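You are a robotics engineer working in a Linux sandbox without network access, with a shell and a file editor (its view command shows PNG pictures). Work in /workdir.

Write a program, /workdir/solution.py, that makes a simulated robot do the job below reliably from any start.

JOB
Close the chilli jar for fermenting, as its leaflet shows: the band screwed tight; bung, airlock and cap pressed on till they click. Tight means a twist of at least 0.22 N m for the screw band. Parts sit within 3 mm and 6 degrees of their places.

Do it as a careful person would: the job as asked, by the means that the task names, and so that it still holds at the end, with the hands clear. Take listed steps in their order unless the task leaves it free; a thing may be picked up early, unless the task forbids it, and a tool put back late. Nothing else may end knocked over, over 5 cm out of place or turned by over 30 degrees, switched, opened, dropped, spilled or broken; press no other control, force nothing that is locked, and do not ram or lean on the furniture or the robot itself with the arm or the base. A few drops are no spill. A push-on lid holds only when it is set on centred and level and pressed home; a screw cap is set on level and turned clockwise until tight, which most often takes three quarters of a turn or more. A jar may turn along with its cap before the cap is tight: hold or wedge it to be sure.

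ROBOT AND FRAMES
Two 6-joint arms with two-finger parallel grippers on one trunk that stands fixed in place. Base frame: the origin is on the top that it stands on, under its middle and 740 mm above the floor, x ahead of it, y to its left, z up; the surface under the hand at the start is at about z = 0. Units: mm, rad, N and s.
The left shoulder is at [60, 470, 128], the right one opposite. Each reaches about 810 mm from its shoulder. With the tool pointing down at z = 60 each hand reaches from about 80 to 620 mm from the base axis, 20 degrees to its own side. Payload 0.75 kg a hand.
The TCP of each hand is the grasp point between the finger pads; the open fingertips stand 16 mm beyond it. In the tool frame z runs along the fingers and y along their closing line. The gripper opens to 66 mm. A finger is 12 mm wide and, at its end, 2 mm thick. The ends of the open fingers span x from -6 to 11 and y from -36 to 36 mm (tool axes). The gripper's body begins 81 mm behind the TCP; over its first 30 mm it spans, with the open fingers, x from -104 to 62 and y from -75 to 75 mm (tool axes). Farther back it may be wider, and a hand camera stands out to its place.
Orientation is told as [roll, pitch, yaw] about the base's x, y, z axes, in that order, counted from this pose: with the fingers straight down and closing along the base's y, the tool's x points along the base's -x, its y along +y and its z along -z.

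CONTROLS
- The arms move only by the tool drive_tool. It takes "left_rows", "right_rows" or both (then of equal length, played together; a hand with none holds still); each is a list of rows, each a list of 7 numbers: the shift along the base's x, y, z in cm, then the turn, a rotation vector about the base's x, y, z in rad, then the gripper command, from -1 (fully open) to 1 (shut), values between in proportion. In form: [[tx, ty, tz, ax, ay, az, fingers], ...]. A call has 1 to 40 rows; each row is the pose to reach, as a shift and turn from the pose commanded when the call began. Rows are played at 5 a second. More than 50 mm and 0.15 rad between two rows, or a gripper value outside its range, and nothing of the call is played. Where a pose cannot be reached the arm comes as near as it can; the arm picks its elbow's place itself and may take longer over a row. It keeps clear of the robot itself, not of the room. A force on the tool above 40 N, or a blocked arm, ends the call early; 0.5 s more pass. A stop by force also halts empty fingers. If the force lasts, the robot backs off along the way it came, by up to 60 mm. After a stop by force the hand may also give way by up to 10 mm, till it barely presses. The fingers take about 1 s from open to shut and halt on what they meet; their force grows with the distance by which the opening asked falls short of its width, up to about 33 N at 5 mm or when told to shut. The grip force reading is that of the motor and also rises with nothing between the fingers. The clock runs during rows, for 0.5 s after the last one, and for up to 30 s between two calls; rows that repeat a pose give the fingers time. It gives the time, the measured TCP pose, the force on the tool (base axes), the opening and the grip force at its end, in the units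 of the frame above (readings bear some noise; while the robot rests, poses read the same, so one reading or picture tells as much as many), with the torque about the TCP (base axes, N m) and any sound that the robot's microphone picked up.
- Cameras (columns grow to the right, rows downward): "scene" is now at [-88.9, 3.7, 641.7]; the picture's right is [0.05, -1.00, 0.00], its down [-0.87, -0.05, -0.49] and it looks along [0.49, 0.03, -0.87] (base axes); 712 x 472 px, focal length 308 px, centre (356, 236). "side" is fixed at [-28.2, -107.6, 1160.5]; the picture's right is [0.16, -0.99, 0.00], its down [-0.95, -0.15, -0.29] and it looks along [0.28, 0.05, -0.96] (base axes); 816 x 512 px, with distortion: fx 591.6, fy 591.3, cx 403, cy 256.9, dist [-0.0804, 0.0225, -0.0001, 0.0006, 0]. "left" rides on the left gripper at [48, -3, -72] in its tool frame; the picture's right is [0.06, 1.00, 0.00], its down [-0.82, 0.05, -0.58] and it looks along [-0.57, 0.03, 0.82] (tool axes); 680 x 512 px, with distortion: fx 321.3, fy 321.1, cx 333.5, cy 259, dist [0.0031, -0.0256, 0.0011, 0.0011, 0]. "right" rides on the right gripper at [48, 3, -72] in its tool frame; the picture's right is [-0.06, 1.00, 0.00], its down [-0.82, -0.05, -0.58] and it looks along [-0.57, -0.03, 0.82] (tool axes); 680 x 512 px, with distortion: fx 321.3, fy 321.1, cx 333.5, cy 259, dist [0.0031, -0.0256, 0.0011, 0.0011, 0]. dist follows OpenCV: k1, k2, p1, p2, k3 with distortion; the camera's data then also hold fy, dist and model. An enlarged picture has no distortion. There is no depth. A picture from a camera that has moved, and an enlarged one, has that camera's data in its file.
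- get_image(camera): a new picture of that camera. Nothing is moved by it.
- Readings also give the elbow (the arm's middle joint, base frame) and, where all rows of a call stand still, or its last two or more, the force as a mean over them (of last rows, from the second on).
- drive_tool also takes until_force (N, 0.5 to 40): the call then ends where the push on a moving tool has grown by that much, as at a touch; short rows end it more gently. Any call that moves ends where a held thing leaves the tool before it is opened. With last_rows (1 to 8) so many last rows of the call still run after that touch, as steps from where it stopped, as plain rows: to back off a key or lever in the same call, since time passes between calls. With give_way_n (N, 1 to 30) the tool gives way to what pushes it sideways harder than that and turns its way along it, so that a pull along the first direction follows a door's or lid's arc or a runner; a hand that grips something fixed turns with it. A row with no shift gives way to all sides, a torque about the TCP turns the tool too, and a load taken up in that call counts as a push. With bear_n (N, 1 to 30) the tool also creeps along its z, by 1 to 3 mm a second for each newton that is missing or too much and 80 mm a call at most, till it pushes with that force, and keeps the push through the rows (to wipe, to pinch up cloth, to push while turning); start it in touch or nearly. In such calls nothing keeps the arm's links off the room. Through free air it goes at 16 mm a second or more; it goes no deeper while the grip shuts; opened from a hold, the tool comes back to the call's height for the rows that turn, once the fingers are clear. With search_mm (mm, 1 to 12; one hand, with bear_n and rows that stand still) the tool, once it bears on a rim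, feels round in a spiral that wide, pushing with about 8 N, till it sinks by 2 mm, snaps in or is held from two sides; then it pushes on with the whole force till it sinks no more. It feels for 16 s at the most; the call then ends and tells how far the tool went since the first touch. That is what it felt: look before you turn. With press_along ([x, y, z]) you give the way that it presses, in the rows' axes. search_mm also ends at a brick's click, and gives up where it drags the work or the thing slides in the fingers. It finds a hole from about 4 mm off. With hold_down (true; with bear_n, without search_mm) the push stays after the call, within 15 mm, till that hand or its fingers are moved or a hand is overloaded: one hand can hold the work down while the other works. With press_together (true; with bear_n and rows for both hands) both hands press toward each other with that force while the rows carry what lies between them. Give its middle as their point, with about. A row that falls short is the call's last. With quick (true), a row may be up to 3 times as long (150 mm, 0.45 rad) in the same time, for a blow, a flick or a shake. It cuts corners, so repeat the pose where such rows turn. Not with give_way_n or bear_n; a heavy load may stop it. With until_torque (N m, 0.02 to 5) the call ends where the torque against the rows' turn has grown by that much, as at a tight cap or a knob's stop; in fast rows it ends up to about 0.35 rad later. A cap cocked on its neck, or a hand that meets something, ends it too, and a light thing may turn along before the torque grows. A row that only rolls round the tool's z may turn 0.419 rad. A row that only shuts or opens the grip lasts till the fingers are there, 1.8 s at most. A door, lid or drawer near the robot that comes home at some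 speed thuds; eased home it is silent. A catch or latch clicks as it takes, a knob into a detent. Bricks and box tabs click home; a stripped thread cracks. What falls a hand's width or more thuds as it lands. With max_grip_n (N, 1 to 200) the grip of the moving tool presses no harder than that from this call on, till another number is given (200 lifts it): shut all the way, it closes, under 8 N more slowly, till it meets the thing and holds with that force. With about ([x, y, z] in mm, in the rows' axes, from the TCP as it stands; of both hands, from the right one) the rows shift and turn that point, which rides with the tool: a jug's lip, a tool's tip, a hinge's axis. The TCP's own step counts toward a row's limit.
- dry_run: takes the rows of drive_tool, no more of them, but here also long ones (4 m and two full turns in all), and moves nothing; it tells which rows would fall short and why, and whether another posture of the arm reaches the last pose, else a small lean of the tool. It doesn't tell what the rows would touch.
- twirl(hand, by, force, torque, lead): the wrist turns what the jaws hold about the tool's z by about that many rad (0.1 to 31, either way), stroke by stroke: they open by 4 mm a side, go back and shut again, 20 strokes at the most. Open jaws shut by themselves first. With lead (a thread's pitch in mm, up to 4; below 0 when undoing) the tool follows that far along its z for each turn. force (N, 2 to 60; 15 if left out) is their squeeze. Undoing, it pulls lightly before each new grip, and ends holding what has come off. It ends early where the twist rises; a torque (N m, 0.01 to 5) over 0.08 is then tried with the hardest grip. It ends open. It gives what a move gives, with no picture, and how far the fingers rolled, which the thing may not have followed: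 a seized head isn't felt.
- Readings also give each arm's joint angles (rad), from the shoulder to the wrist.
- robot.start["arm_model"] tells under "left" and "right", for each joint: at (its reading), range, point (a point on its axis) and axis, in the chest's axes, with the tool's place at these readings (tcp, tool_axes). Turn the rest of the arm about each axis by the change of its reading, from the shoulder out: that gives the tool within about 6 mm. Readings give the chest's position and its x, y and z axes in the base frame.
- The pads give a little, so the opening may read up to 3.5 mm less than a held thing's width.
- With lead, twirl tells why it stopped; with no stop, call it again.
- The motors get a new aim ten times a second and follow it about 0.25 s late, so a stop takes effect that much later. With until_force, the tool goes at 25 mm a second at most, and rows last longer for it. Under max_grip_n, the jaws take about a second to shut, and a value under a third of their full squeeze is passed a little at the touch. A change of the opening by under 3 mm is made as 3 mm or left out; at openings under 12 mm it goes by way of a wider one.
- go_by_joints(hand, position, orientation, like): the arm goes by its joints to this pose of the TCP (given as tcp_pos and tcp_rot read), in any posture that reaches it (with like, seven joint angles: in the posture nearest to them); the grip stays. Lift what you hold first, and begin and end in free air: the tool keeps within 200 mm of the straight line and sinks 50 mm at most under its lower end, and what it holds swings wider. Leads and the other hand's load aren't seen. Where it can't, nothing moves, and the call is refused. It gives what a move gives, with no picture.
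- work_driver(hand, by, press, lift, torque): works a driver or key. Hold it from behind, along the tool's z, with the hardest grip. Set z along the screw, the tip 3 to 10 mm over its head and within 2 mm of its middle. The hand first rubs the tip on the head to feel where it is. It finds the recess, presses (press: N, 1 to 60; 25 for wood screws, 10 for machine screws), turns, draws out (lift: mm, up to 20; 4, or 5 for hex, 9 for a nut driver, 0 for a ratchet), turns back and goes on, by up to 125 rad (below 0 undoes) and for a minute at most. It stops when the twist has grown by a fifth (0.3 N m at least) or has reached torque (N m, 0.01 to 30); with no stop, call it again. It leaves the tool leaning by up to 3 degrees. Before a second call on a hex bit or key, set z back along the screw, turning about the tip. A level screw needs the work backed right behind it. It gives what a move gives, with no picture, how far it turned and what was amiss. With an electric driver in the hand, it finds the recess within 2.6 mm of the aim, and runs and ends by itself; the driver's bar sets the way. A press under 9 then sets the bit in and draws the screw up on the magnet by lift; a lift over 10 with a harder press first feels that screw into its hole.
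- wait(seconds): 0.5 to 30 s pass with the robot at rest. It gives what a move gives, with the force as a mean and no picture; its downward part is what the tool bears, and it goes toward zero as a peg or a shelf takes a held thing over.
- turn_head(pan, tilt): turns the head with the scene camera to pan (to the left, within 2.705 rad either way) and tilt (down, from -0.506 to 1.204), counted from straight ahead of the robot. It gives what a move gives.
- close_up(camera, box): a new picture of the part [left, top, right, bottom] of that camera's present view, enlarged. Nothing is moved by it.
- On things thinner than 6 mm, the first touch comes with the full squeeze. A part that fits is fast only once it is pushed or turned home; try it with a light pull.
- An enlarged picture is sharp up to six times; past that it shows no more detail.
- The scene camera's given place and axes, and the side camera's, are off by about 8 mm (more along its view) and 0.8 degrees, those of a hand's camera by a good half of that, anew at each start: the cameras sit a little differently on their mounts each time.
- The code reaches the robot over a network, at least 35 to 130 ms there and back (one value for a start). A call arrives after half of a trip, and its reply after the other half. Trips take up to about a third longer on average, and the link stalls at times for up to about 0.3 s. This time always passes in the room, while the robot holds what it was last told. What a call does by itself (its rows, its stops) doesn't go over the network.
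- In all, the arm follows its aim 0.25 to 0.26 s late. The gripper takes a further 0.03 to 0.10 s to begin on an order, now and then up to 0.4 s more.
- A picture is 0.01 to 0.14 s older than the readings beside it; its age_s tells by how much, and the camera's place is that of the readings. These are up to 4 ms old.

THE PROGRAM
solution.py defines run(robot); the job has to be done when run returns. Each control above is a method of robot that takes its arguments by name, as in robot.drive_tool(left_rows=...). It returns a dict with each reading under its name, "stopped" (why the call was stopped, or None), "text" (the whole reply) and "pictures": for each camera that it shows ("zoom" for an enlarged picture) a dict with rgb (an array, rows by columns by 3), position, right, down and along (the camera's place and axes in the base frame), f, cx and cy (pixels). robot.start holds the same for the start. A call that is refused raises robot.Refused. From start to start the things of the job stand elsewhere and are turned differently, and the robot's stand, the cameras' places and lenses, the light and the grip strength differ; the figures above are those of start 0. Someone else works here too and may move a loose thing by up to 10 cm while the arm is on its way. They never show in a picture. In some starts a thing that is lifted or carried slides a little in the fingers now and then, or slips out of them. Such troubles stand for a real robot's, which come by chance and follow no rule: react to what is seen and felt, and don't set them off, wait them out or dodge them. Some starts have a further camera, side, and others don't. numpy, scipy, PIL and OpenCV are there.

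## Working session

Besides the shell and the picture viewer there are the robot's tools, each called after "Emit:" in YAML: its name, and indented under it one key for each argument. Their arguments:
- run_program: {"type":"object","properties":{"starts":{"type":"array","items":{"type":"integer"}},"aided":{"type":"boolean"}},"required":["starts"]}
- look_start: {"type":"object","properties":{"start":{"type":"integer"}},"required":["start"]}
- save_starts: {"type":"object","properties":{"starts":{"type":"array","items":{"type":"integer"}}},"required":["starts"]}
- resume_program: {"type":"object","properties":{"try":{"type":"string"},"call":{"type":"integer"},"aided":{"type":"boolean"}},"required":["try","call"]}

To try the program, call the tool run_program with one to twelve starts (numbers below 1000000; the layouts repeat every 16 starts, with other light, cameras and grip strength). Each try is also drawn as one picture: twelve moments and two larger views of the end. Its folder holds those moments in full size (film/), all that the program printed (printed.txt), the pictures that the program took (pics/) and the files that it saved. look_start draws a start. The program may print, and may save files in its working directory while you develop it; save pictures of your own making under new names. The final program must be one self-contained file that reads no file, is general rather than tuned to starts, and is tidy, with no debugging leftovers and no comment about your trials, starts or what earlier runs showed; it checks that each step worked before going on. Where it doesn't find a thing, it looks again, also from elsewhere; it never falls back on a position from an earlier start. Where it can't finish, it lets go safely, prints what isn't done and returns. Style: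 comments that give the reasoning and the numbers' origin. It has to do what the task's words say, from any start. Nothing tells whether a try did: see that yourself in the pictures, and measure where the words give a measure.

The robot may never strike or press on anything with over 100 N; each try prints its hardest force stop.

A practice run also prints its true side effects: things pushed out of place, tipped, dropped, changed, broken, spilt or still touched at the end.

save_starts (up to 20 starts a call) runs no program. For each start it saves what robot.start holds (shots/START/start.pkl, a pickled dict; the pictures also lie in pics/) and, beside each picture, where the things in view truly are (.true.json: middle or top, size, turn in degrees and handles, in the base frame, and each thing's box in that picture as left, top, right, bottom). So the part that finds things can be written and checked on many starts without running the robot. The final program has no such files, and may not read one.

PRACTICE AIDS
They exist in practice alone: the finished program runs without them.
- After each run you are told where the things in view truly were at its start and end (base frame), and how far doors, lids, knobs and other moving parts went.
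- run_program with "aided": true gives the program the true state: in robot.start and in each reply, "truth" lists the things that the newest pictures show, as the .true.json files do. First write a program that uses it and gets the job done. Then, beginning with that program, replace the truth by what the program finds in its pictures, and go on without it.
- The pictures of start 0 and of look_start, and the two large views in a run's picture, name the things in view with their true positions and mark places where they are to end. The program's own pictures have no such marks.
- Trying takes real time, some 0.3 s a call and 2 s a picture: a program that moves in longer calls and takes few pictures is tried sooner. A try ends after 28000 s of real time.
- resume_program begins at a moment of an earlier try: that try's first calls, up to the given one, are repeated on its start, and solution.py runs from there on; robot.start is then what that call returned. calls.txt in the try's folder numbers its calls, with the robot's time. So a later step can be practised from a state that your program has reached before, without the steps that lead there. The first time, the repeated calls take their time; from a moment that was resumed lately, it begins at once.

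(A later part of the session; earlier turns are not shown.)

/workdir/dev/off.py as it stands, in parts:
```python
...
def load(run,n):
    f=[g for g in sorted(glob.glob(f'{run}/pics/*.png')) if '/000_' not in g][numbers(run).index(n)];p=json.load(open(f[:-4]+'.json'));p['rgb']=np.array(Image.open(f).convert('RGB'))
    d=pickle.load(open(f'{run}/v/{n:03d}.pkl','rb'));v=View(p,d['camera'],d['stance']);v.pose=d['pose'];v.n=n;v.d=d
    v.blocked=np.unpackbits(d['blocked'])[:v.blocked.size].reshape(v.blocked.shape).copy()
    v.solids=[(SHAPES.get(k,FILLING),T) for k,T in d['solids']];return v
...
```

```bash
cd /workdir; cat src/g_bench.py src/h_hands.py src/i_job.py
```

```text
# ---------------------------------------------------------------- what stands where

# In the leaflet's order. Heights are along the axis, as the sections above give them.
#   onto, seat, rim: what the part goes onto; the height of its place there; the height that it has to clear
#   width, grip:     the diameter that the fingers take, and the height that their tips reach down to
#   squeeze, lean:   the grip's force, and how far in degrees the tool may lean to the part's axis
#   waist:           height and diameter at which it is taken when it lies on its side or upside down
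Part = namedtuple('Part', 'onto seat rim width grip squeeze lean waist')
PARTS = {
    'weight': Part('jar', 80, 106.5, 14, 14.5, 20, 0, (5, 37)),
    'seal': Part('jar', 104, 106.5, 52, 0.7, 3, 0, (2, 52)),
    'insert': Part('jar', 104, 108, 26, 10, 20, 20, (6.5, 52)),
    'band': Part('jar', 95, 112, 60.4, 6, 33, 0, (10, 60.4)),
    'bung': Part('insert', 9, 17, 23, 10.5, 6, 30, (13, 23)),
    'airlock': Part('bung', 2, 18, 32, 42, 33, 90, (42, 32)),
    'float': Part('airlock', 20, 66, 20, 30, 12, 30, (22, 20)),
    'cap': Part('airlock', 56, 66, 39, 3.5, 33, 30, (6.5, 39)),
}
COLOURS = {'jar': 'red', 'weight': 'white', 'seal': 'orange', 'insert': 'white', 'band': 'yellow', 'bung': 'black',
           'airlock': 'white', 'float': 'blue', 'cap': 'red'}
RAILS = 16  # the height of the rails on which the seal is laid out
SPINS = pose(spin(Z, np.radians(np.arange(0, 360, 15))))


class Thing:
    def __init__(self, name):
        self.name, self.shape, self.colour, self.part = name, SHAPES[name], COLOURS[name], PARTS.get(name)
        self.pose, self.mark, self.sure, self.fitted = None, None, False, False
        self.level = 0.0  # the height of what it rests on
        self.former, self.mistaken = None, []  # its last known spot; spots where it turned out not to be
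        # Slopes of its axis at rest, the usual one first. The airlock cannot stand on its stem.
        self.slopes = {'jar': [0], 'seal': [0], 'airlock': [np.pi / 2, np.pi], 'insert': [0, np.pi],
                       'weight': [0, np.pi, 2.3]}.get(name, [0, np.pi, np.pi / 2])

    @property
    def middle(self):
        return apply(self.pose, self.shape.middle[None])[0]

    @property
    def top(self):
        return self.pose[2, 3] + self.shape.depth(angle(self.pose[:3, 2], -Z))

    def corners(self, T=None, margin=0.0):
        ring = (self.shape.radius + margin) * SPINS[::3, :3, 0]
        return apply(self.pose if T is None else T, np.vstack([ring - Z * margin, ring + Z * (self.shape.height + margin)]))

    def posts(self):
        if self.name == 'jar':
            return [(*self.pose[:2, 3], 38, 86), (*self.pose[:2, 3], 28, 107)]
        shape = self.shape
        if abs(self.pose[2, 2]) > 0.9:
            return [(*self.middle[:2], shape.radius, self.top)]
        n = int(shape.height / shape.radius) + 1
        spots = apply(self.pose, np.outer((np.arange(n) + 0.5) / n * shape.height, Z))
        return [(x, y, np.hypot(shape.radius, shape.height / n / 2), self.top) for x, y, _ in spots]

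    def at_rest(self, axis):
        """The direction nearest to this one that its axis can have at rest."""
        slope = min(self.slopes, key=lambda slope: abs(slope - angle(axis, Z)))
        return unit(axis * [1, 1, 0]) * np.sin(slope) + Z * np.cos(slope)


class Bench:
    """What stands where on the table, as far as the pictures have shown."""

    def __init__(self, survey, arms):
        self.survey, self.arms = survey, arms
        self.things = {name: Thing(name) for name in SHAPES}
        self.jar = self.things['jar']
        self.aids = []  # posts for the wooden holder and the seal's rest
        self.bare = None  # on the grid: how much like the empty mat it looks
        self.spots = []  # where things have surely stood
        self.open = norm(GRID, axis=-1) > 60  # all but the feet of the mast and the arms
        for arm in arms:
            self.open &= norm(GRID[..., :2] - arm.chain.shoulder[:2], axis=-1) > 110

    def standing(self, *but):
        held = [arm.held for arm in self.arms]
        return [thing for thing in self.things.values() if thing.pose is not None and thing not in (*held, *but)]

    def stack(self):
        return [thing for thing in self.things.values() if thing.fitted or thing is self.jar]

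    def room(self, *but):
        """The parts and the holder are set out to be got at, so there is a hand's room around them."""
        (_, right), (far, left) = np.min(self.spots, 0), np.max(self.spots, 0)
        # The seal's rest is lower than its rails, so that fingers can get at the seal.
        posts = [(x, y, radius, top - 4 * (top == RAILS)) for x, y, radius, top in self.aids]
        posts += [post for thing in self.standing(*but) for post in thing.posts()]
        return Room(posts, far + 45, (right - 100, left + 250))

    def find_holder(self, views):
        """A wooden holder, 120 x 50 x 26 mm, stands between the arms, in the way of low fingers."""
        def seen(colour, height):
            return np.max([from_above(view, view.tint(colour), height) for view in views], 0)

        self.bare, wood, best = seen('mat', 0), seen('wood', 18), (0.25, None, None)
        around = np.moveaxis(np.mgrid[-45:46, -45:46], 0, -1) * CELL
        for R in SPINS[:12, :2, :2]:
            beyond = (np.abs(around @ R) - [60, 27]).max(-1)
            inside, hem = beyond < 0, (beyond > 6) & (beyond < 24)
            score = cv2.filter2D(wood, -1, inside / inside.sum() - 1.5 * hem / hem.sum(), borderType=cv2.BORDER_REPLICATE)
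            index = np.unravel_index((score * self.open * (np.abs(GRID[..., 1]) < 270)).argmax(), score.shape)
            if score[index] > best[0]:
                best = (score[index], GRID[index][:2], R[:, 0])
        _, middle, along = best
        self.aids = [post for post in self.aids if post[3] == RAILS]
        if middle is not None:
            self.aids += [(*(middle + step * along), 31, 26) for step in (-44, -15, 15, 44)]
            self.spots += [middle + [85, 0], middle - [0, 100]]

    # ---- keeping the record

    def set_down(self, thing, T, level):
        """Note a thing's new place; an upright one serves as a landmark."""
        thing.pose, thing.level, thing.mark, thing.former = T, level, None, T[:3, 3]
        if T[2, 2] > 0.99:
            thing.mark = self.survey.new_mark(T[:3, 3], level)
        self.restack()

    def forget(self, thing):
        thing.pose, thing.mark, thing.fitted = None, None, False

    def restack(self):
        for thing in self.stack():
            if thing.fitted and self.jar.pose is not None:
                thing.pose = shifted(self.things[thing.part.onto].pose, Z * thing.part.seat)

    def adjust(self, view):
        self.survey.adjust()
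        for thing in self.things.values():
            if thing.mark is not None:
                thing.pose = pose(origin=self.survey.marks[thing.mark])
        self.restack()
        self.furnish(view)

    def furnish(self, view):
        view.pose = self.survey.camera(view.camera, view.stance)
        view.solids = [(thing.shape, thing.pose) for thing in self.standing()]
        view.solids += [(arm.held.shape, arm.tool @ arm.hold) for arm in self.arms if arm.held]
        if self.jar.pose is not None:
            view.solids.append((FILLING, self.jar.pose))
        return view

    # ---- measuring what is known

    def track(self, view, thing, slack=3.0):
        """Measure a thing near the place where it is expected."""
        scatter = self.survey.scatter(view, thing.middle, self.jar.mark if thing.fitted else thing.mark)
        T = slide(view, thing.shape, thing.pose, min(3 * scatter + slack, 45))[1]
        found = fit(view, thing.shape, T, [scatter + 3] * 3 + [0.05 if abs(T[2, 2]) > 0.9 else 0.1] * 2)
        return found if found.support > 0.25 and found.share > 0.2 else None

    def sight(self, view):
        """Measure every landmark in the view, the largest first, as each narrows the search for the next."""
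        self.furnish(view)
        seen = {}
        marks = [thing for thing in self.standing() if thing.mark is not None
                 and view.shows(thing.corners(), thing.shape).mean() > 0.5]
        for thing in sorted(marks, key=lambda thing: -thing.shape.span * view.scale(thing.middle)):
            found = thing.shape.span * view.scale(thing.middle) > 25 and self.track(view, thing)
            if found:
                seen[thing] = inv(view.pose) @ found.pose, found
                self.survey.add(view, thing.mark, found, thing.shape.radius)
                self.adjust(view)
        return {thing: found._replace(pose=view.pose @ local) for thing, (local, found) in seen.items()}

    def settled(self, thing, found):
        """A fitted pose, drawn toward the known level and slope of the thing at rest."""
        T = found.pose
        axis = T[:3, 2]
        want = thing.at_rest(axis) if not thing.fitted else Z
        height = thing.pose[2, 3] if thing.fitted else thing.level + thing.shape.depth(angle(want, Z))
        rows, pulls = [np.r_[T[2, :3], 0, 0] / 0.6], [(height - T[2, 3]) / 0.6]
        for about in (X, Y) if abs(want[2]) > 0.9 else [unit(np.cross(Z, axis))]:
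            rows.append(np.r_[0, 0, 0, about @ T[:3, :2]] / 0.006)
            pulls.append(about @ swing(axis, want) / 0.006)
        rows = np.array(rows)
        step = np.linalg.solve(found.sureness + rows.T @ rows, rows.T @ pulls)
        return T @ pose(rot(np.r_[step[3:], 0]), step[:3])

    def turned_over(self, view, thing, T):
        """The pose end for end, if that explains more of the picture's edges than T does."""
        other = T @ pose(DOWNWARD, Z * thing.shape.height)
        if np.allclose(thing.at_rest(other[:3, 2]), other[:3, 2], atol=0.2):
            other = fit(view, thing.shape, slide(view, thing.shape, other, 8)[1], [3] * 3 + [0.05] * 2).pose
            # An edge in the right place agrees by 0.7 or so, one in the wrong place by 0.
            if other is not None and np.subtract(*[(agreement(view, thing.shape, P)[1] - 0.25).sum() for P in (other, T)]) > 10:
                return other

    # ---- finding what is not

    def grounded(self, view, thing, T):
        """Slide a fitted pose along the line of sight till something bears it; return that pose and level."""
        axis, middle = thing.at_rest(T[:3, 2]), apply(T, thing.shape.middle[None])[0]
        lift = thing.shape.depth(angle(axis, Z)) + axis[2] * thing.shape.height / 2
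        posts = np.array([(0, 0, 9999, 0), *((x, y, radius - 9, top) for x, y, radius, top in self.aids),
                          *(post for other in self.standing(thing) for post in other.posts())])
        for level in sorted(set(posts[posts[:, 3] < 50, 3]), key=lambda level: abs(level + lift - middle[2])):
            spot = view.on_level(view.project(middle), level + lift) - Z * lift
            under = norm(posts[:, :2] - spot[:2], axis=1) < posts[:, 2] + 0.3 * thing.shape.radius
            if posts[under, 3].max() == level:
                return thing.shape.resting(axis, spot), level
        return None, None

    def recognise(self, views, thing, reach):
        """Look for the thing within this reach of its last known spot, and note it if it is there."""
        area = self.open if thing.former is None else self.open & (norm(GRID - thing.former, axis=-1) < reach)
        finds = []
        # True finds have a likeness of 0.4 (the glass jar) to 0.9. What is unusual ranks lower:
        # an odd way of lying, lying on another thing, or far out from the others.
        for slopes, handicap in ((thing.slopes[:1], 0), (thing.slopes[1:], 0.12)):
            for view in views if slopes and not any(find[0] > 0.5 for find in finds) else []:
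                for score, found in search(self.furnish(view), thing.shape, thing.colour, area, slopes):
                    T, level = self.grounded(view, thing, found.pose)
                    if T is not None and score > 0.33:
                        score -= handicap + 0.2 * (level > 0) + 0.3 * sum(norm(T[:3, 3] - spot) < 30 for spot in thing.mistaken)
                        if len(self.spots) > 4:
                            score -= norm(T[:2, 3] - np.clip(T[:2, 3], np.min(self.spots, 0), np.max(self.spots, 0))) / 500
                        finds.append((score, view, found, T, level))
        if not finds:
            return False
        score, view, found, T, level = max(finds, key=lambda find: find[0])
        if thing.name == 'seal' and level == 0 and view.tint_at('wood', thing.corners(T, -10)).mean() > 0.3:
            self.aids.append((*view.on_level(view.project(T[:3, 3]), RAILS)[:2], 46, RAILS))
            T, level = self.grounded(view, thing, found.pose)
        self.set_down(thing, T, level)
        thing.sure = score > 0.7 or thing is self.jar or view.camera != 'scene'
        if thing.sure:
            self.spots.append(thing.middle[:2])
        if thing.mark is not None:
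            self.survey.add(view, thing.mark, found, thing.shape.radius)
            self.adjust(view)
        return True


# ---------------------------------------------------------------- looking, picking and putting down

Grasp = namedtuple('Grasp', 'cost arm hold width tool')  # hold: the part's pose in the tool frame


class Hands:
    """Both arms at the bench. One works at a time; the other waits above its own side."""

    def __init__(self, robot):
        self.robot, start = robot, robot.start
        sides = ('left', 'right')
        chains = {side: Chain(start['arm_model'][side], np.array(start['chest position'])) for side in sides}
        mounts = {side: inv(tool_reading(start, side)) @ camera_pose(start['pictures'][side]) for side in sides}
        self.survey = Survey(chains, mounts)
        self.arms = [Arm(robot, side, self.survey) for side in sides]
        self.bench = Bench(self.survey, self.arms)
        self.calibrated = []

    # ---- getting about

    def travel(self, arm, T):
        load = np.c_[arm.held.corners(arm.hold), np.full(16, 2.0)] if arm.held else None
        arm.travel(self.bench.room().route(arm, self.survey.joints(arm.side, T), load))

    def park(self, arm):
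        T = pose(DOWNWARD, arm.chain.shoulder + [240, 0, 190])
        if norm(arm.tool[:3, 3] - T[:3, 3]) > 60:
            self.travel(arm, T)

    def use(self, arm):
        for other in self.arms:
            if other is not arm:
                self.park(other)
        if arm not in self.calibrated:
            self.calibrate(arm)

    def calibrate(self, arm):
        """Look at the parts from differently turned and leaned poses, then at the hand's own fingers."""
        arm.open_to(66)
        spots = np.array([thing.middle[:2] for thing in self.bench.standing() if thing.mark is not None])
        near = spots[np.argsort(norm(spots - arm.chain.shoulder[:2], axis=1))[:5]]
        aim = np.r_[(near.mean(0) + self.bench.jar.middle[:2]) / 2, 0]
        out = unit((aim - arm.chain.shoulder) * [1, 1, 0])
        for yaw, lean in ((-1.5, 0.15), (0, -0.3), (0, 0.15), (1.5, 0.15)):
            R = rot(Z * (np.arctan2(out[1], out[0]) + yaw)) @ rot(Y * lean) @ DOWNWARD
            sightline = R @ unit([-0.35, 0, 1])
            poses = np.array([pose(R, aim + sightline * height / sightline[2] - R @ HAND_CAMERA - out * nearer)
                              for nearer in (0, 30, -30, 60, -60, 90, -90, 130, -130, 180, 240) for height in (250, 290, 330)])
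            q = self.survey.joints(arm.side, poses)
            good = (arm.chain.spare(q) > 0.05) & (self.bench.room().clearance(arm, q, 66) > 40)
            if good.any():
                self.travel(arm, poses[good.argmax()])
                self.bench.sight(arm.look())
        arm.open_to(30)
        fingers = Fingers(arm.width)
        view = arm.look(apply(arm.tool, fingers.edges(None)[0] * [1.2, 1.2, 1] + Z * 4))
        view.blocked[:] = 0
        found = fit(view, fingers, slide(view, fingers, arm.tool, 5)[1], [2.5] * 3 + [0.02] * 3)
        if found.support > 0.4:
            self.survey.add_fingers(view, found)
            self.bench.adjust(view)
        self.calibrated.append(arm)

    def lookout(self, arm, spot, distances=(220, 280, 350, 450)):
        """Cost and tool pose for a look at this spot from above, well clear of everything."""
        options = [(distance / 100 + 2 * abs(lean - 0.3), R, distance) for distance in distances for lean in (0.3, 0.55, 0, -0.3)
                   for R in SPINS[::2, :3, :3] @ rot(Y * lean) @ DOWNWARD]
        poses = np.array([pose(R, spot - R @ (HAND_CAMERA + unit([-0.6, 0, 0.8]) * distance)) for _, R, distance in options])
        q = self.survey.joints(arm.side, poses)
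        room, eyes = self.bench.room(), apply(poses, HAND_CAMERA[None])
        sightlines = spot + (eyes - spot) * np.linspace(0.25, 1, 12)[:, None]
        good = (arm.chain.spare(q) > 0.05) & (room.clearance(arm, q, 66) > 35) & (poses[:, 2, 3] > 90)
        cost = np.array([option[0] for option in options]) + 0.3 * np.abs(q - arm.q).sum(1)
        cost += 3 * (room.gap(sightlines, np.full(12, 10.0)) < 0) + 3 * (arm not in self.calibrated)
        return np.where(good, cost, np.inf).min(), poses[np.where(good, cost, np.inf).argmin()]

    def look_down(self, spot):
        """Bring the handiest free arm's camera over this spot."""
        cost, T, arm = min(((*self.lookout(arm, spot), arm) for arm in self.arms if not arm.held), key=lambda each: each[0])
        if cost < np.inf:
            self.use(arm)
            arm.open_to(66)
            self.travel(arm, T)
            return arm

    # ---- finding

    def head_views(self, spots):
        """Enlarged pictures from the head, of 310 x 370 mm of the table around each spot."""
        for arm in self.arms:
            self.park(arm)
        self.robot.turn_head(pan=0.15, tilt=1.1)
        lens = self.robot.get_image(camera='scene')['pictures']['scene']
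        whole, views = View(lens, 'scene', camera_pose(lens)), []
        for x, y in spots:
            corners = np.array(list(itertools.product((x - 155, x + 155), (y - 185, y + 185), [20])))
            picture = self.robot.close_up(camera='scene', box=frame_box(lens, whole.project(corners)))['pictures']['zoom']
            views.append(self.bench.furnish(View(picture, 'scene', camera_pose(picture))))
        return views

    def find(self, thing):
        """Search ever more widely for a thing whose place is not known, and look at it from near by."""
        def searches():
            if thing.former is not None:
                yield self.head_views([thing.former[:2]]), 150
            yield self.head_views(TILES), np.inf
            for spot in ([] if thing.former is None else [thing.former[:2]]) + TILES:
                arm = self.look_down(np.r_[spot, 0])
                yield [arm.look()] if arm else [], np.inf

        for views, reach in searches():
            if self.bench.recognise(views, thing, reach) and self.inspect(thing):
                return
        raise Trouble('the %s is nowhere to be seen' % thing.name)

    def inspect(self, thing):
        """Make sure from near by that a doubtful find is the part, and of how it lies."""
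        arm = not thing.sure and self.look_down(thing.middle)
        if arm:
            spot, view = thing.middle, arm.look(thing.corners(margin=35))
            self.bench.sight(view)
            self.bench.forget(thing)
            if not self.bench.recognise([view], thing, 70):
                thing.mistaken.append(spot)
        return thing.pose is not None

    def measure(self, view, thing, slack=3.0):
        """The thing's pose in this view; if it is not where it was, it is noted as moved."""
        bench = self.bench
        found = bench.sight(view).get(thing) or bench.track(view, thing, slack)
        if not found or likeness(view, thing.shape, thing.colour, found.pose) < 0.12:
            moved = bench.jar if thing.fitted else thing
            bench.forget(moved)
            raise Trouble('the %s is not where it was' % moved.name)
        return bench.settled(thing, found)

    # ---- choosing hand and grasp

    def cheapest(self, arm, stations, width, room, load=None):
        """The cheapest of several alternatives; stations are the tool poses that each has to pass."""
        q = self.survey.joints(arm.side, np.array(stations))
        spare = arm.chain.spare(q).min(0)
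        cost = np.full(len(spare), np.inf)
        good = spare > 0.02
        if good.any():
            gap = room.clearance(arm, q[:, good], width, load).min(0)
            cost[good] = np.where(gap > 2, 30 / np.maximum(gap, 1), np.inf) + 0.3 / (spare[good] + 0.1)
            cost[good] += 0.25 * np.abs(q[0, good, 5]) + 0.5 * np.abs(q[0, good, 3])
        return cost.min(), stations[0][cost.argmin()]

    def grasps(self, thing):
        """The ways to take the thing: for each arm and each lean of the tool to the part's axis, the best."""
        part, room = thing.part, self.bench.room(thing)
        slope = round(np.degrees(angle(thing.pose[:3, 2], Z)), -1)
        # The fingers close along a level line, so on a sloping part there are only two ways round.
        starts = thing.pose @ (SPINS[::12] if 0 < slope < 180 else SPINS)
        for arm, lean in itertools.product(self.arms, range(-170, 181, 10)):
            if abs(abs(lean) - slope) > 55:
                continue
            R = rot(Y * np.radians(lean)) @ DOWNWARD
            if slope == 0 and abs(lean) <= part.lean:
                width, tip = part.width, Z * (part.grip + 0.06 * abs(lean))
            else:
                width, tip = part.waist[1], Z * part.waist[0] + R[:, 2] * min(thing.shape.height / 5, 6)
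                # The fingertip is 10 mm wide; leaning, its corner has to stay off the table.
                low = apply(thing.pose, tip[None])[0, 2] - thing.level - 5 * np.sin(np.radians(abs(abs(lean) - slope)))
                tip = tip - R[:, 2] * max(1.5 - low, 0)
            hold = inv(pose(R, tip - R @ TIP))
            tools = starts @ inv(hold)
            stations = [tools, tools @ pose(origin=-Z * 70), shifted(tools, Z * 35)]
            cost, tool = self.cheapest(arm, stations, opening(width), room)
            if cost < np.inf:
                cost += 0.06 * min(abs(lean), 45) + 0.01 * abs(lean) + 2 * (arm not in self.calibrated)
                yield Grasp(cost, arm, hold, width, tool)

    def placing(self, arm, hold, width, goals, rise, room):
        """Cost and tool pose for setting a part, held so, at the best of these goals."""
        tools = goals @ inv(hold)
        return self.cheapest(arm, [tools, shifted(tools, Z * rise)], min(width + 8, 66), room)

    # ---- picking

    def approach(self, thing, grasp):
        """Come near in two steps, measuring the thing anew at each; return the tool pose that takes it."""
        arm, tool = grasp.arm, grasp.tool
        self.use(arm)
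        arm.open_to(66)
        self.travel(arm, tool @ pose(origin=-Z * 70))
        for back in (30, 17):
            view = arm.look(thing.corners(margin=8) if back < 30 else None)
            T, planned = self.measure(view, thing, back / 2), tool @ grasp.hold
            other = self.bench.turned_over(view, thing, T) if back < 30 else None
            if other is not None:
                self.bench.set_down(thing, *self.bench.grounded(view, thing, other))
                raise Trouble('the %s lies the other way round' % thing.name)
            if abs(T[2, 2]) < 0.9:
                tool = turned(tool, swing(unit(planned[:3, 2] * [1, 1, 0]), unit(T[:3, 2] * [1, 1, 0])), planned[:3, 3])
            tool = shifted(tool, T[:3, 3] - planned[:3, 3])
            if back < 30:
                arm.open_to(opening(grasp.width))
            arm.go(tool @ pose(origin=-Z * back), back / 20)
        return tool

    def pick(self, thing, grasp):
        arm = grasp.arm
        tool = self.approach(thing, grasp)
        arm.go(tool @ pose(origin=-Z * 6), 1.5)
        arm.go(tool, 0.7)
        arm.squeeze(thing.part.squeeze)
        arm.held, arm.hold, arm.span, thing.mark = thing, grasp.hold, grasp.width, None
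        arm.go(shifted(arm.tool, Z * 35), 5)

    def see_hold(self, arm, view):
        """Measure how the part really sits between the fingers."""
        thing = arm.held
        guess = slide(self.bench.furnish(view), thing.shape, arm.tool @ arm.hold, 4)[1]
        found = fit(view, thing.shape, guess, [2] * 3 + [0.08] * 2)
        if found.support < 0.25:
            raise Trouble('the %s is not seen in the fingers' % thing.name)
        arm.hold = inv(arm.tool) @ found.pose
        self.bench.furnish(view)

    def aligned(self, arm, tool, origin, axis=Z):
        """The tool pose near this one that puts the held part's origin and axis here."""
        T = tool @ arm.hold
        return shifted(turned(tool, swing(T[:3, 2], axis), T[:3, 3]), origin - T[:3, 3])

    def let_go(self, arm, gap=6):
        arm.held.pose = arm.tool @ arm.hold
        arm.held = None
        arm.open_to(arm.span + gap)


HAND_CAMERA = np.array([48.0, 0, -72])  # in the tool frame
TILES = list(itertools.product((150, 380), (115, 400, -170)))  # middles of overlapping pictures of the table


def opening(width):
    return min(width + 18, Arm.WIDEST)


# ---------------------------------------------------------------- the job

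class Job(Hands):
    def look_round(self):
        bench = self.bench
        bench.spots = [arm.chain.shoulder[:2] * [7, 0.5] for arm in self.arms]
        views = self.head_views(TILES)
        bench.spots = []
        bench.find_holder(views)
        things = sorted(bench.things.values(), key=lambda thing: -thing.shape.radius)
        for thing in things:
            bench.recognise(views, thing, np.inf)
        self.use(min(self.arms, key=lambda arm: norm(arm.chain.shoulder - bench.jar.middle + 40 * Y * 0)))
        bench.find_holder([bench.furnish(view) for view in views])
        for thing in things:
            if thing.pose is None or not self.inspect(thing):
                self.find(thing)

    def seating(self, thing, arm, hold, width):
        """Cost and tool pose for seating the part, held so."""
        part, bench = thing.part, self.bench
        if angle(hold[:3, 2], -Z) > np.radians(part.lean + 8) or width != part.width:
            return np.inf, None
        goals = shifted(SPINS, bench.things[part.onto].pose[:3, 3] + Z * part.seat)
        return self.placing(arm, hold, width, goals, part.rim - part.seat + 45, bench.room(thing, *bench.stack()))

    def direct(self, thing):
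        """The best grasp from which the part can go straight to its seat, if there is one."""
        options = [(grasp.cost + self.seating(thing, grasp.arm, grasp.hold, grasp.width)[0], grasp) for grasp in self.grasps(thing)]
        cost, grasp = min(options, key=lambda option: option[0], default=(np.inf, None))
        return grasp if cost < np.inf else None

    def aim(self, arm):
        """Measure the held part and what it goes onto in one picture; return the latter's pose."""
        thing, base = arm.held, self.bench.things[arm.held.part.onto]
        rim = base.pose[:3, 3] + Z * thing.part.rim
        view = arm.look(np.vstack([thing.corners(arm.tool @ arm.hold, 4), rim + 40 * SPINS[:, :3, 0]]))
        self.see_hold(arm, view)
        return self.measure(view, base)

    def bring(self, arm):
        """Carry the part to just over its seat; return the tool pose that would seat it."""
        thing = arm.held
        part, base = thing.part, self.bench.things[thing.part.onto]
        tool = self.seating(thing, arm, arm.hold, arm.span)[1]
        aside = -unit(tool[:3, 0] * [1, 1, 0]) * 18
        self.travel(arm, self.aligned(arm, tool, base.pose[:3, 3] + Z * (part.rim + 45) + aside))
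        T = self.aim(arm)
        arm.go(self.aligned(arm, tool, T[:3, 3] + Z * (part.rim + 18)), 2)
        seated = self.aligned(arm, tool, T[:3, 3] + Z * part.seat)
        arm.go(shifted(seated, Z * (part.rim - part.seat + 8)), 1.5)
        arm.go(shifted(seated, Z * (part.rim - part.seat + 3)), 0.8)
        return seated
```

```bash
cd /workdir; cat dev/hooks.py dev/lib.py dev/x5.py dev/x6.py; cat dev/mv.py
```

```text
# ================= dev hooks
import os,re,json,pickle,time,traceback,io
from PIL import Image
np.set_printoptions(precision=2,suppress=True,linewidth=220)
START=int(re.search(r'start(\d+)',os.getcwd()).group(1)) if 'start' in os.getcwd() else 0
LOG=open('log.txt','w',buffering=1)
def log(*a):print(*a,file=LOG)
class Spy:
    def __init__(s,r,n=0):s._r=r;s.start=r.start;s.Refused=r.Refused;s.n=n;s.t=r.start['time'];s.last=r.start
    def __getattr__(s,k):
        f=getattr(s._r,k)
        def g(**kw):
            r=f(**kw);s.n+=1;s.t=r.get('time',s.t)
            if 'time' in r:s.last=r
            if k in('drive_tool','twirl','wait'):
                h='left' if 'left_rows' in kw or kw.get('hand')=='left' else 'right'
                rows=kw.get(h+'_rows',[[0]*7]);o={a:b for a,b in kw.items() if 'rows' not in a or a=='last_rows'}
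                extra=[l for l in r['text'].split('\n') if 'allow a turn' not in l and not re.match(r'(time|left_|right_|chest|head|left joints|right joints)',l.strip())]
                log(f'  #{s.n} t{s.t:.0f} {h[0]} n{len(rows)}',np.array(rows[-1][:3])*10,o or '','p',r[h+'_tcp_pos'],'F',r[h+'_wrist_force'],'T',r[h+'_torque'],'w',r[h+'_grip_width'],r[h+'_grasp_force'],*extra,*[f'{a}={b}' for a,b in r.items() if not re.match('time|left|right|chest|head|text|pictures|stopped',a)])
            return r
        return g
_vi=View.__init__
SPY=[None];VIEWS=[]
def _init(self,picture,camera,stance):
    _vi(self,picture,camera,stance);self.n=SPY[0].n if SPY[0] else 0;self.drawn=[];self.picture=picture
    flush();VIEWS.append(self)
View.__init__=_init
def flush():
    while VIEWS:
        v=VIEWS.pop();im=v.rgb.copy()
        for px,col in v.drawn:
            for p in px:cv2.circle(im,tuple(np.round(p*8).astype(int)),5,col,-1,cv2.LINE_AA,3)
        cv2.drawContours(im,cv2.findContours(v.blocked,cv2.RETR_LIST,cv2.CHAIN_APPROX_SIMPLE)[0],-1,(0,160,255),1)
        cv2.putText(im,str(v.n),(5,22),0,.8,(255,0,255),2)
        os.makedirs('v',exist_ok=True);Image.fromarray(im).save(f'v/{v.n:03d}.jpg',quality=88)
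        d=dict(camera=v.camera,stance=v.stance,pose=v.pose,blocked=np.packbits(v.blocked),solids=[(NAMES.get(id(s),'fill'),T) for s,T in v.solids],fits=getattr(v,'fits',[]))
        pickle.dump(d,open(f'v/{v.n:03d}.pkl','wb'))
NAMES={id(s):n for n,s in SHAPES.items()}
_fit=fit
def fit(view,shape,guess,sigma,*a,**k):
    f=_fit(view,shape,guess,sigma,*a,**k);nm=NAMES.get(id(shape),'fingers')
    if f.pose is not None:
        if f.support>.2:view.drawn.append((outline(view,shape,f.pose)[1][::2],(0,255,0)))
        view.fits=getattr(view,'fits',[])+[(nm,tuple(f))]
        log(f'  v{view.n} {nm} sup {f.support:.2f} sh {f.share:.2f} at',f.pose[:3,3].round(1),'ax',np.degrees(f.pose[:3,2]).round(1),'d',(f.pose-guess)[:3,3].round(1))
    else:log(f'  v{view.n} {nm} nofit')
    return f
class _P(pickle.Pickler):
    def persistent_id(s,o):
        if isinstance(o,Spy):return ('robot',)
        if isinstance(o,Lathe):return ('shape',NAMES[id(o)])
        if isinstance(o,type) and o.__name__ in('Job','Bench','Arm','Thing','Survey','Chain','Grasp','Part','Fit'):return ('cls',o.__name__)
class _U(pickle.Unpickler):
    def persistent_load(s,p):return SPY[0] if p[0]=='robot' else SHAPES[p[1]] if p[0]=='shape' else globals()[p[1]]
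def save(name,job,**more):
    _P(open(f'ck_{name}.pkl','wb')).dump((SPY[0].n,SPY[0].start,job,more));log('CHECKPOINT',name,'call',SPY[0].n)
def restore(robot,path):
    SPY[0]=Spy(robot);n,start,job,more=_U(open('/workdir/runs/'+path,'rb')).load();SPY[0].n=n;SPY[0].start=start
    for t in job.bench.things.values():t.part=PARTS.get(t.name)
    return job,more
def truth0():
    t=json.load(open(f'/workdir/shots/{START%16}/pics/000_scene.true.json'));return {x['name']:x for x in next(v for v in t.values() if isinstance(v,list))}
LONG={'jar':'chilli jar','weight':'stoneware weight','seal':'rubber seal','insert':'lid insert','band':'screw band','bung':'rubber bung','airlock':'airlock','float':'airlock float','cap':'airlock cap'}

_tr=Trouble.__init__
def _ti(self,*a):Exception.__init__(self,*a);log('TROUBLE',*a)
Trouble.__init__=_ti
def state(job):
    for t in job.bench.things.values():log('   ',t.name,None if t.pose is None else (t.pose[:3,3].round(1),t.pose[:3,2].round(2)),t.level,t.sure,t.fitted)
def get(job,name):
    b=job.bench;th=b.things[name]
    for k in range(4):
        try:
            for t in (b.jar,th):
                if t.pose is None:job.find(t)
            arm=next((a for a in job.arms if a.held),None)
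            if not arm:
                g=job.direct(th);log('grasp',g.arm.side,g.cost,np.degrees(angle(g.hold[:3,2],-Z)));job.pick(th,g);arm=g.arm;save(name+'_held',job)
            seated=job.bring(arm);save(name+'_over',job,seated=seated);return arm,th,seated
        except Trouble:pass
def lower(arm,seated,steps,**k):
    for dz in steps:
        arm.glide(shifted(seated,Z*dz),5,**k);log('lower',dz,(arm.tool-seated)[:3,3])
def check(job,arm,th):
    arm.go(arm.tool@pose(origin=-Z*40),4);arm.open_to(66)
    v=arm.look(th.corners(margin=22));job.bench.sight(v);f=job.bench.track(v,th)
    if f:log('CHECK',th.name,f.pose[:3,3]-job.bench.jar.pose[:3,3],np.degrees(f.pose[:3,2]))
    th.fitted=True;job.bench.restack();save(th.name,job)
def sink(arm,T,tol=0.5):
    for _ in range(4):
        d=(arm.tool-T)[2,3]
        if d<tol:break
        arm.glide(shifted(T,Z*0.15*max(d-2,0)),5)
    log('sink',(arm.tool-T)[:3,3])
def sink(arm,T,tol=0.5):
    for _ in range(4):
        d=(arm.tool-T)[2,3]
        if d<tol:break
        arm.glide(shifted(T,Z*0.15*max(d-2,0)),5)
    log('sink',(arm.tool-T)[:3,3])
def run(robot):
    job,more=restore(robot,'010_start0/ck_weight.pkl');b=job.bench
    try:
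        th=b.things['seal'];g=job.direct(th);arm=g.arm
        hold=inv(pose(DOWNWARD,Z*1.5+Y*24.3-DOWNWARD@TIP))
        g=g._replace(hold=hold,tool=g.tool@g.hold@inv(hold),width=-2)
        tool=job.approach(th,g);arm.go(tool@pose(origin=-Z*6),1.2);sink(arm,tool)
        arm.look(th.corners(margin=8))
        arm.squeeze(10);arm.look(th.corners(margin=8))
        arm.held,arm.hold,arm.span,th.mark=th,hold,3,None
        arm.go(shifted(arm.tool,Z*35),5)
        save('seal_held',job)
        job.see_hold(arm,arm.look(th.corners(arm.tool@arm.hold,8)));log('hold',hold[:3,3],arm.hold[:3,3],arm.hold[:3,2])
        part=th.part;base=b.jar
        tool=job.seating(th,arm,arm.hold,52)[1]
        aside=-unit(tool[:3,0]*[1,1,0])*18
        job.travel(arm,job.aligned(arm,tool,base.pose[:3,3]+Z*(part.rim+45)+aside))
        T=job.aim(arm);log('hold',hold[:3,3],arm.hold[:3,3],arm.hold[:3,2])
        arm.go(job.aligned(arm,tool,T[:3,3]+Z*(part.rim+15)),1)
        seated=job.aligned(arm,tool,T[:3,3]+Z*part.seat)
        arm.go(shifted(seated,Z*6),0.8);save('seal_over',job,seated=seated)
        arm.look(th.corners(arm.tool@arm.hold,8))
        sink(arm,shifted(seated,Z*1.0));arm.look(th.corners(arm.tool@arm.hold,8))
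        job.let_go(arm,11);arm.look(th.corners(margin=8))
        arm.go(arm.tool@pose(origin=-Z*30),4);arm.open_to(66)
        v=arm.look(th.corners(margin=12));job.bench.sight(v);f=job.bench.track(v,th)
        if f:log('CHECK',th.name,f.pose[:3,3]-job.bench.jar.pose[:3,3],np.degrees(f.pose[:3,2]))
        th.fitted=True;job.bench.restack();save(th.name,job)
    except Exception:traceback.print_exc();log(traceback.format_exc())
    flush()
def press(arm,seated,forces,dz=-.4):
    for f in forces:
        T=seated.copy();T[2,3]=arm.tool[2,3]+dz
        r=arm.glide(T,4,push=-Z*f);log('press',f,(arm.tool-seated)[:3,3],arm.force)
        if 'click' in r['text']:log(r['text']);break
def ontop(job,arm,th,w,forces):
    U=arm.tool;U=turned(U,swing(U[:3,2],-Z),U[:3,3]);U[:3,3]=th.pose[:3,3]+Z*th.shape.height-U[:3,:3]@TIP
    arm.go(shifted(U,Z*14),2);arm.open_to(w);arm.go(shifted(U,Z*9),1.2);arm.look(th.corners(margin=10))
    for dz in (6,3,0):
        lower(arm,U,(dz,),push=-Z*2)
        if (arm.tool-U)[2,3]>dz+1.5:break
    press(arm,U,forces);arm.look(th.corners(margin=10));arm.glide(arm.tool)
def run(robot):
    job,more=restore(robot,'022_start0/ck_band.pkl');b=job.bench
    try:
        arm,th,seated=get(job,'bung');arm.look(th.corners(arm.tool@arm.hold,12))
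        for dz in (8,6,4,2,0):
            lower(arm,seated,(dz,),push=0*Z)
            if (arm.tool-seated)[2,3]>dz+1.5:break
        arm.look(th.corners(arm.tool@arm.hold,12))
        arm.glide(arm.tool);job.let_go(arm,8);check(job,arm,th)
        ontop(job,arm,th,15,(5,9,13,17,21,25,29));check(job,arm,th)
    except Exception:traceback.print_exc();log(traceback.format_exc())
    flush()
import sys,glob
sys.path.insert(0,'/workdir');from mont import mont
run=glob.glob(f'/workdir/runs/{sys.argv[1]}*')[0];cols=int(sys.argv[2]);sc=float(sys.argv[3])
fs=[f'{run}/v/{int(n):03d}.jpg' for n in sys.argv[4:]] or sorted(glob.glob(run+'/v/*.jpg'))
mont(fs,'/workdir/tmp/a.png',cols,sc)
```

View /workdir/start0/pics/000_scene.png

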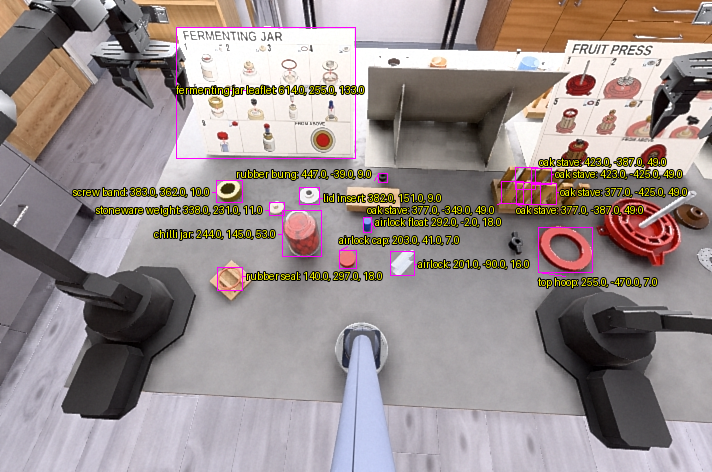

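```bash
cd /workdir; ls runs/022_start0 runs/024_start0 runs/024_start0/v; tail -40 runs/024_start0/log.txt | cut -c1-220; python3 -c "
import json
t=json.load(open('shots/0/pics/000_scene.true.json'))
print(json.dumps(t)[:3000])"
```

```text
runs/022_start0:
calls.txt
ck_band.pkl
ck_ontop.pkl
film
film.png
log.txt
pics
printed.txt
solution.py
v

runs/024_start0:
calls.txt
ck_bung_held.pkl
film
film.png
log.txt
pics
printed.txt
solution.py
v

runs/024_start0/v:
238.jpg
238.pkl
240.jpg
240.pkl
249.jpg
249.pkl
254.jpg
254.pkl
272.jpg
272.pkl
276.jpg
276.pkl
277.jpg
277.pkl
279.jpg
279.pkl
280.jpg
280.pkl
281.jpg
281.pkl
282.jpg
282.pkl
283.jpg
283.pkl
284.jpg
284.pkl
285.jpg
285.pkl
  v283 jar sup 0.51 sh 0.46 at [239.9 145.6   1.9] ax [-0.2 -0.1 57.3] d [ 1.1 -0.4 -4. ]
  v283 jar sup 0.45 sh 0.08 at [572.8 135.1   3.7] ax [-0.1  0.1 57.3] d [ 1.5 -0.4 -0.3]
  v283 jar sup 0.51 sh 0.46 at [240.2 145.7   1.1] ax [-0.2 -0.1 57.3] d [0.2 0.3 0.7]
  v283 jar sup 0.20 sh 0.67 at [181.3 123.5  -5.5] ax [ 0.3  0.2 57.3] d [-0.7  1.8 -1.5]
  v283 jar sup 0.50 sh 0.46 at [239.3 145.3   3.2] ax [-0.2 -0.1 57.3] d [ 4.2  2.1 -8.7]
  v284 jar sup 0.19 sh 0.28 at [549.1 407.7  -8.5] ax [ 0.1  0.1 57.3] d [ 0.9 -2.2 -1.4]
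  v284 jar sup 0.19 sh 0.28 at [551.7 409.3 -11.1] ax [ 0.   0.1 57.3] d [ 0.9 -4.4 -2.3]
  v284 jar sup 0.50 sh 0.15 at [242.9 147.   -3.2] ax [-0.1 -0.  57.3] d [ 0.3  0.1 -0.2]
  v284 jar sup 0.42 sh 0.23 at [236.1 143.6   9.3] ax [-0.2 -0.2 57.3] d [-1.3 -6.2 -2.8]
  v285 jar sup 0.28 sh 0.15 at [170.9  55.7 -10.8] ax [ 0.2 -0.1 57.3] d [4.5 1.2 2. ]
  #286 t360 r n2 [0. 0. 0.]  p [300.1, -471.1, 323.9] F [-0.1, -0.9, -0.1] T [-0.01, -0.01, 0.01] w 65.9 0.1
Traceback (most recent call last):
  File "solution.py", line 1520, in run
    arm,th,seated=get(job,'bung');arm.look(th.corners(arm.tool@arm.hold,12))
                  ~~~^^^^^^^^^^^^
  File "solution.py", line 1484, in get
    if t.pose is None:job.find(t)
                      ~~~~~~~~^^^
  File "solution.py", line 1224, in find
    for views, reach in searches():
                        ~~~~~~~~^^
  File "solution.py", line 1221, in searches
    arm = self.look_down(np.r_[spot, 0])
  File "solution.py", line 1194, in look_down
    self.use(arm)
    ~~~~~~~~^^^^^
  File "solution.py", line 1148, in use
    self.calibrate(arm)
    ~~~~~~~~~~~~~~^^^^^
  File "solution.py", line 1155, in calibrate
    aim = np.r_[(near.mean(0) + self.bench.jar.middle[:2]) / 2, 0]
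                                ^^^^^^^^^^^^^^^^^^^^^
  File "solution.py", line 914, in middle
    return apply(self.pose, self.shape.middle[None])[0]
           ~~~~~^^^^^^^^^^^^^^^^^^^^^^^^^^^^^^^^^^^^
  File "solution.py", line 51, in apply
    return points @ np.swapaxes(T[..., :3, :3], -1, -2) + T[..., None, :3, 3]
                                ~^^^^^^^^^^^^^
TypeError: 'NoneType' object is not subscriptable

{"time_s": 0.0, "things": [{"name": "chilli jar", "centre": [244.0, 145.0, 53.0], "size": [76.0, 76.0, 106.0], "yaw": 110.0, "tilt": 0, "foot_top_z": [0.0, 107.0], "box": [282, 210, 321, 256]}, {"name": "stoneware weight", "centre": [338.0, 231.0, 11.0], "size": [37.0, 37.0, 22.0], "yaw": -140.0, "tilt": 0, "foot_top_z": [0.0, 22.0], "box": [269, 202, 284, 215]}, {"name": "rubber seal", "centre": [140.0, 297.0, 18.0], "size": [52.0, 52.0, 4.0], "yaw": 55.0, "tilt": 0, "foot_top_z": [16.0, 20.0], "box": [217, 267, 242, 290]}, {"name": "lid insert", "centre": [382.0, 151.0, 9.0], "size": [52.0, 52.0, 17.0], "yaw": -54.0, "tilt": 0, "foot_top_z": [0.0, 17.0], "box": [299, 187, 319, 204]}, {"name": "airlock float", "centre": [292.0, -2.0, 18.0], "size": [20.0, 20.0, 36.0], "yaw": -159.0, "tilt": 0, "foot_top_z": [0.0, 36.0], "box": [363, 217, 371, 232]}, {"name": "screw band", "centre": [383.0, 362.0, 10.0], "size": [60.0, 60.0, 20.0], "yaw": -52.0, "tilt": 0, "foot_top_z": [0.0, 20.0], "box": [216, 180, 242, 202]}, {"name": "rubber bung", "centre": [447.0, -39.0, 9.0], "size": [23.0, 23.0, 18.0], "yaw": 165.0, "tilt": 0, "foot_top_z": [0.0, 18.0], "box": [378, 173, 387, 182]}, {"name": "airlock", "centre": [201.0, -90.0, 16.0], "size": [32.0, 32.0, 66.0], "yaw": -40.0, "tilt": 90, "foot_top_z": [0.0, 32.0], "box": [390, 251, 414, 275]}, {"name": "airlock cap",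 "centre": [203.0, 41.0, 7.0], "size": [39.0, 39.0, 13.0], "yaw": -119.0, "tilt": 0, "foot_top_z": [0.0, 13.0], "box": [339, 250, 356, 268]}, {"name": "oak stave", "centre": [377.0, -425.0, 49.0], "size": [10.0, 22.0, 85.0], "yaw": 180.0, "tilt": 0, "foot_top_z": [6.0, 91.0], "box": [531, 183, 556, 204]}, {"name": "fermenting jar leaflet", "centre": [614.0, 255.0, 133.0], "size": [420.0, 193.0, 265.0], "yaw": -89.0, "tilt": 0, "foot_top_z": [0.0, 265.0], "box": [176, 27, 355, 158]}, {"name": "oak stave", "centre": [377.0, -387.0, 49.0], "size": [10.0, 22.0, 85.0], "yaw": 180.0, "tilt": 0, "foot_top_z": [6.0, 91.0], "box": [516, 182, 540, 204]}, {"name": "oak stave", "centre": [423.0, -425.0, 49.0], "size": [10.0, 22.0, 85.0], "yaw": 180.0, "tilt": 0, "foot_top_z": [6.0, 91.0], "box": [531, 168, 551, 184]}, {"name": "oak stave", "centre": [377.0, -349.0, 49.0], "size": [10.0, 22.0, 85.0], "yaw": 180.0, "tilt": 0, "foot_top_z": [6.0, 91.0], "box": [501, 181, 523, 203]}, {"name": "oak stave", "centre": [423.0, -387.0, 49.0], "size": [10.0, 22.0, 85.0], "yaw": 180.0, "tilt": 0, "foot_top_z": [6.0, 91.0], "box": [515, 167, 535, 189]}, {"name": "top hoop", "centre": [255.0, -470.0, 7.0], "size": [113.0, 113.0, 13.0], "yaw": 90.0, "tilt": 0, "foot_top_z": [0.0, 13.0], "box": [538, 227, 592, 272]}]}
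```

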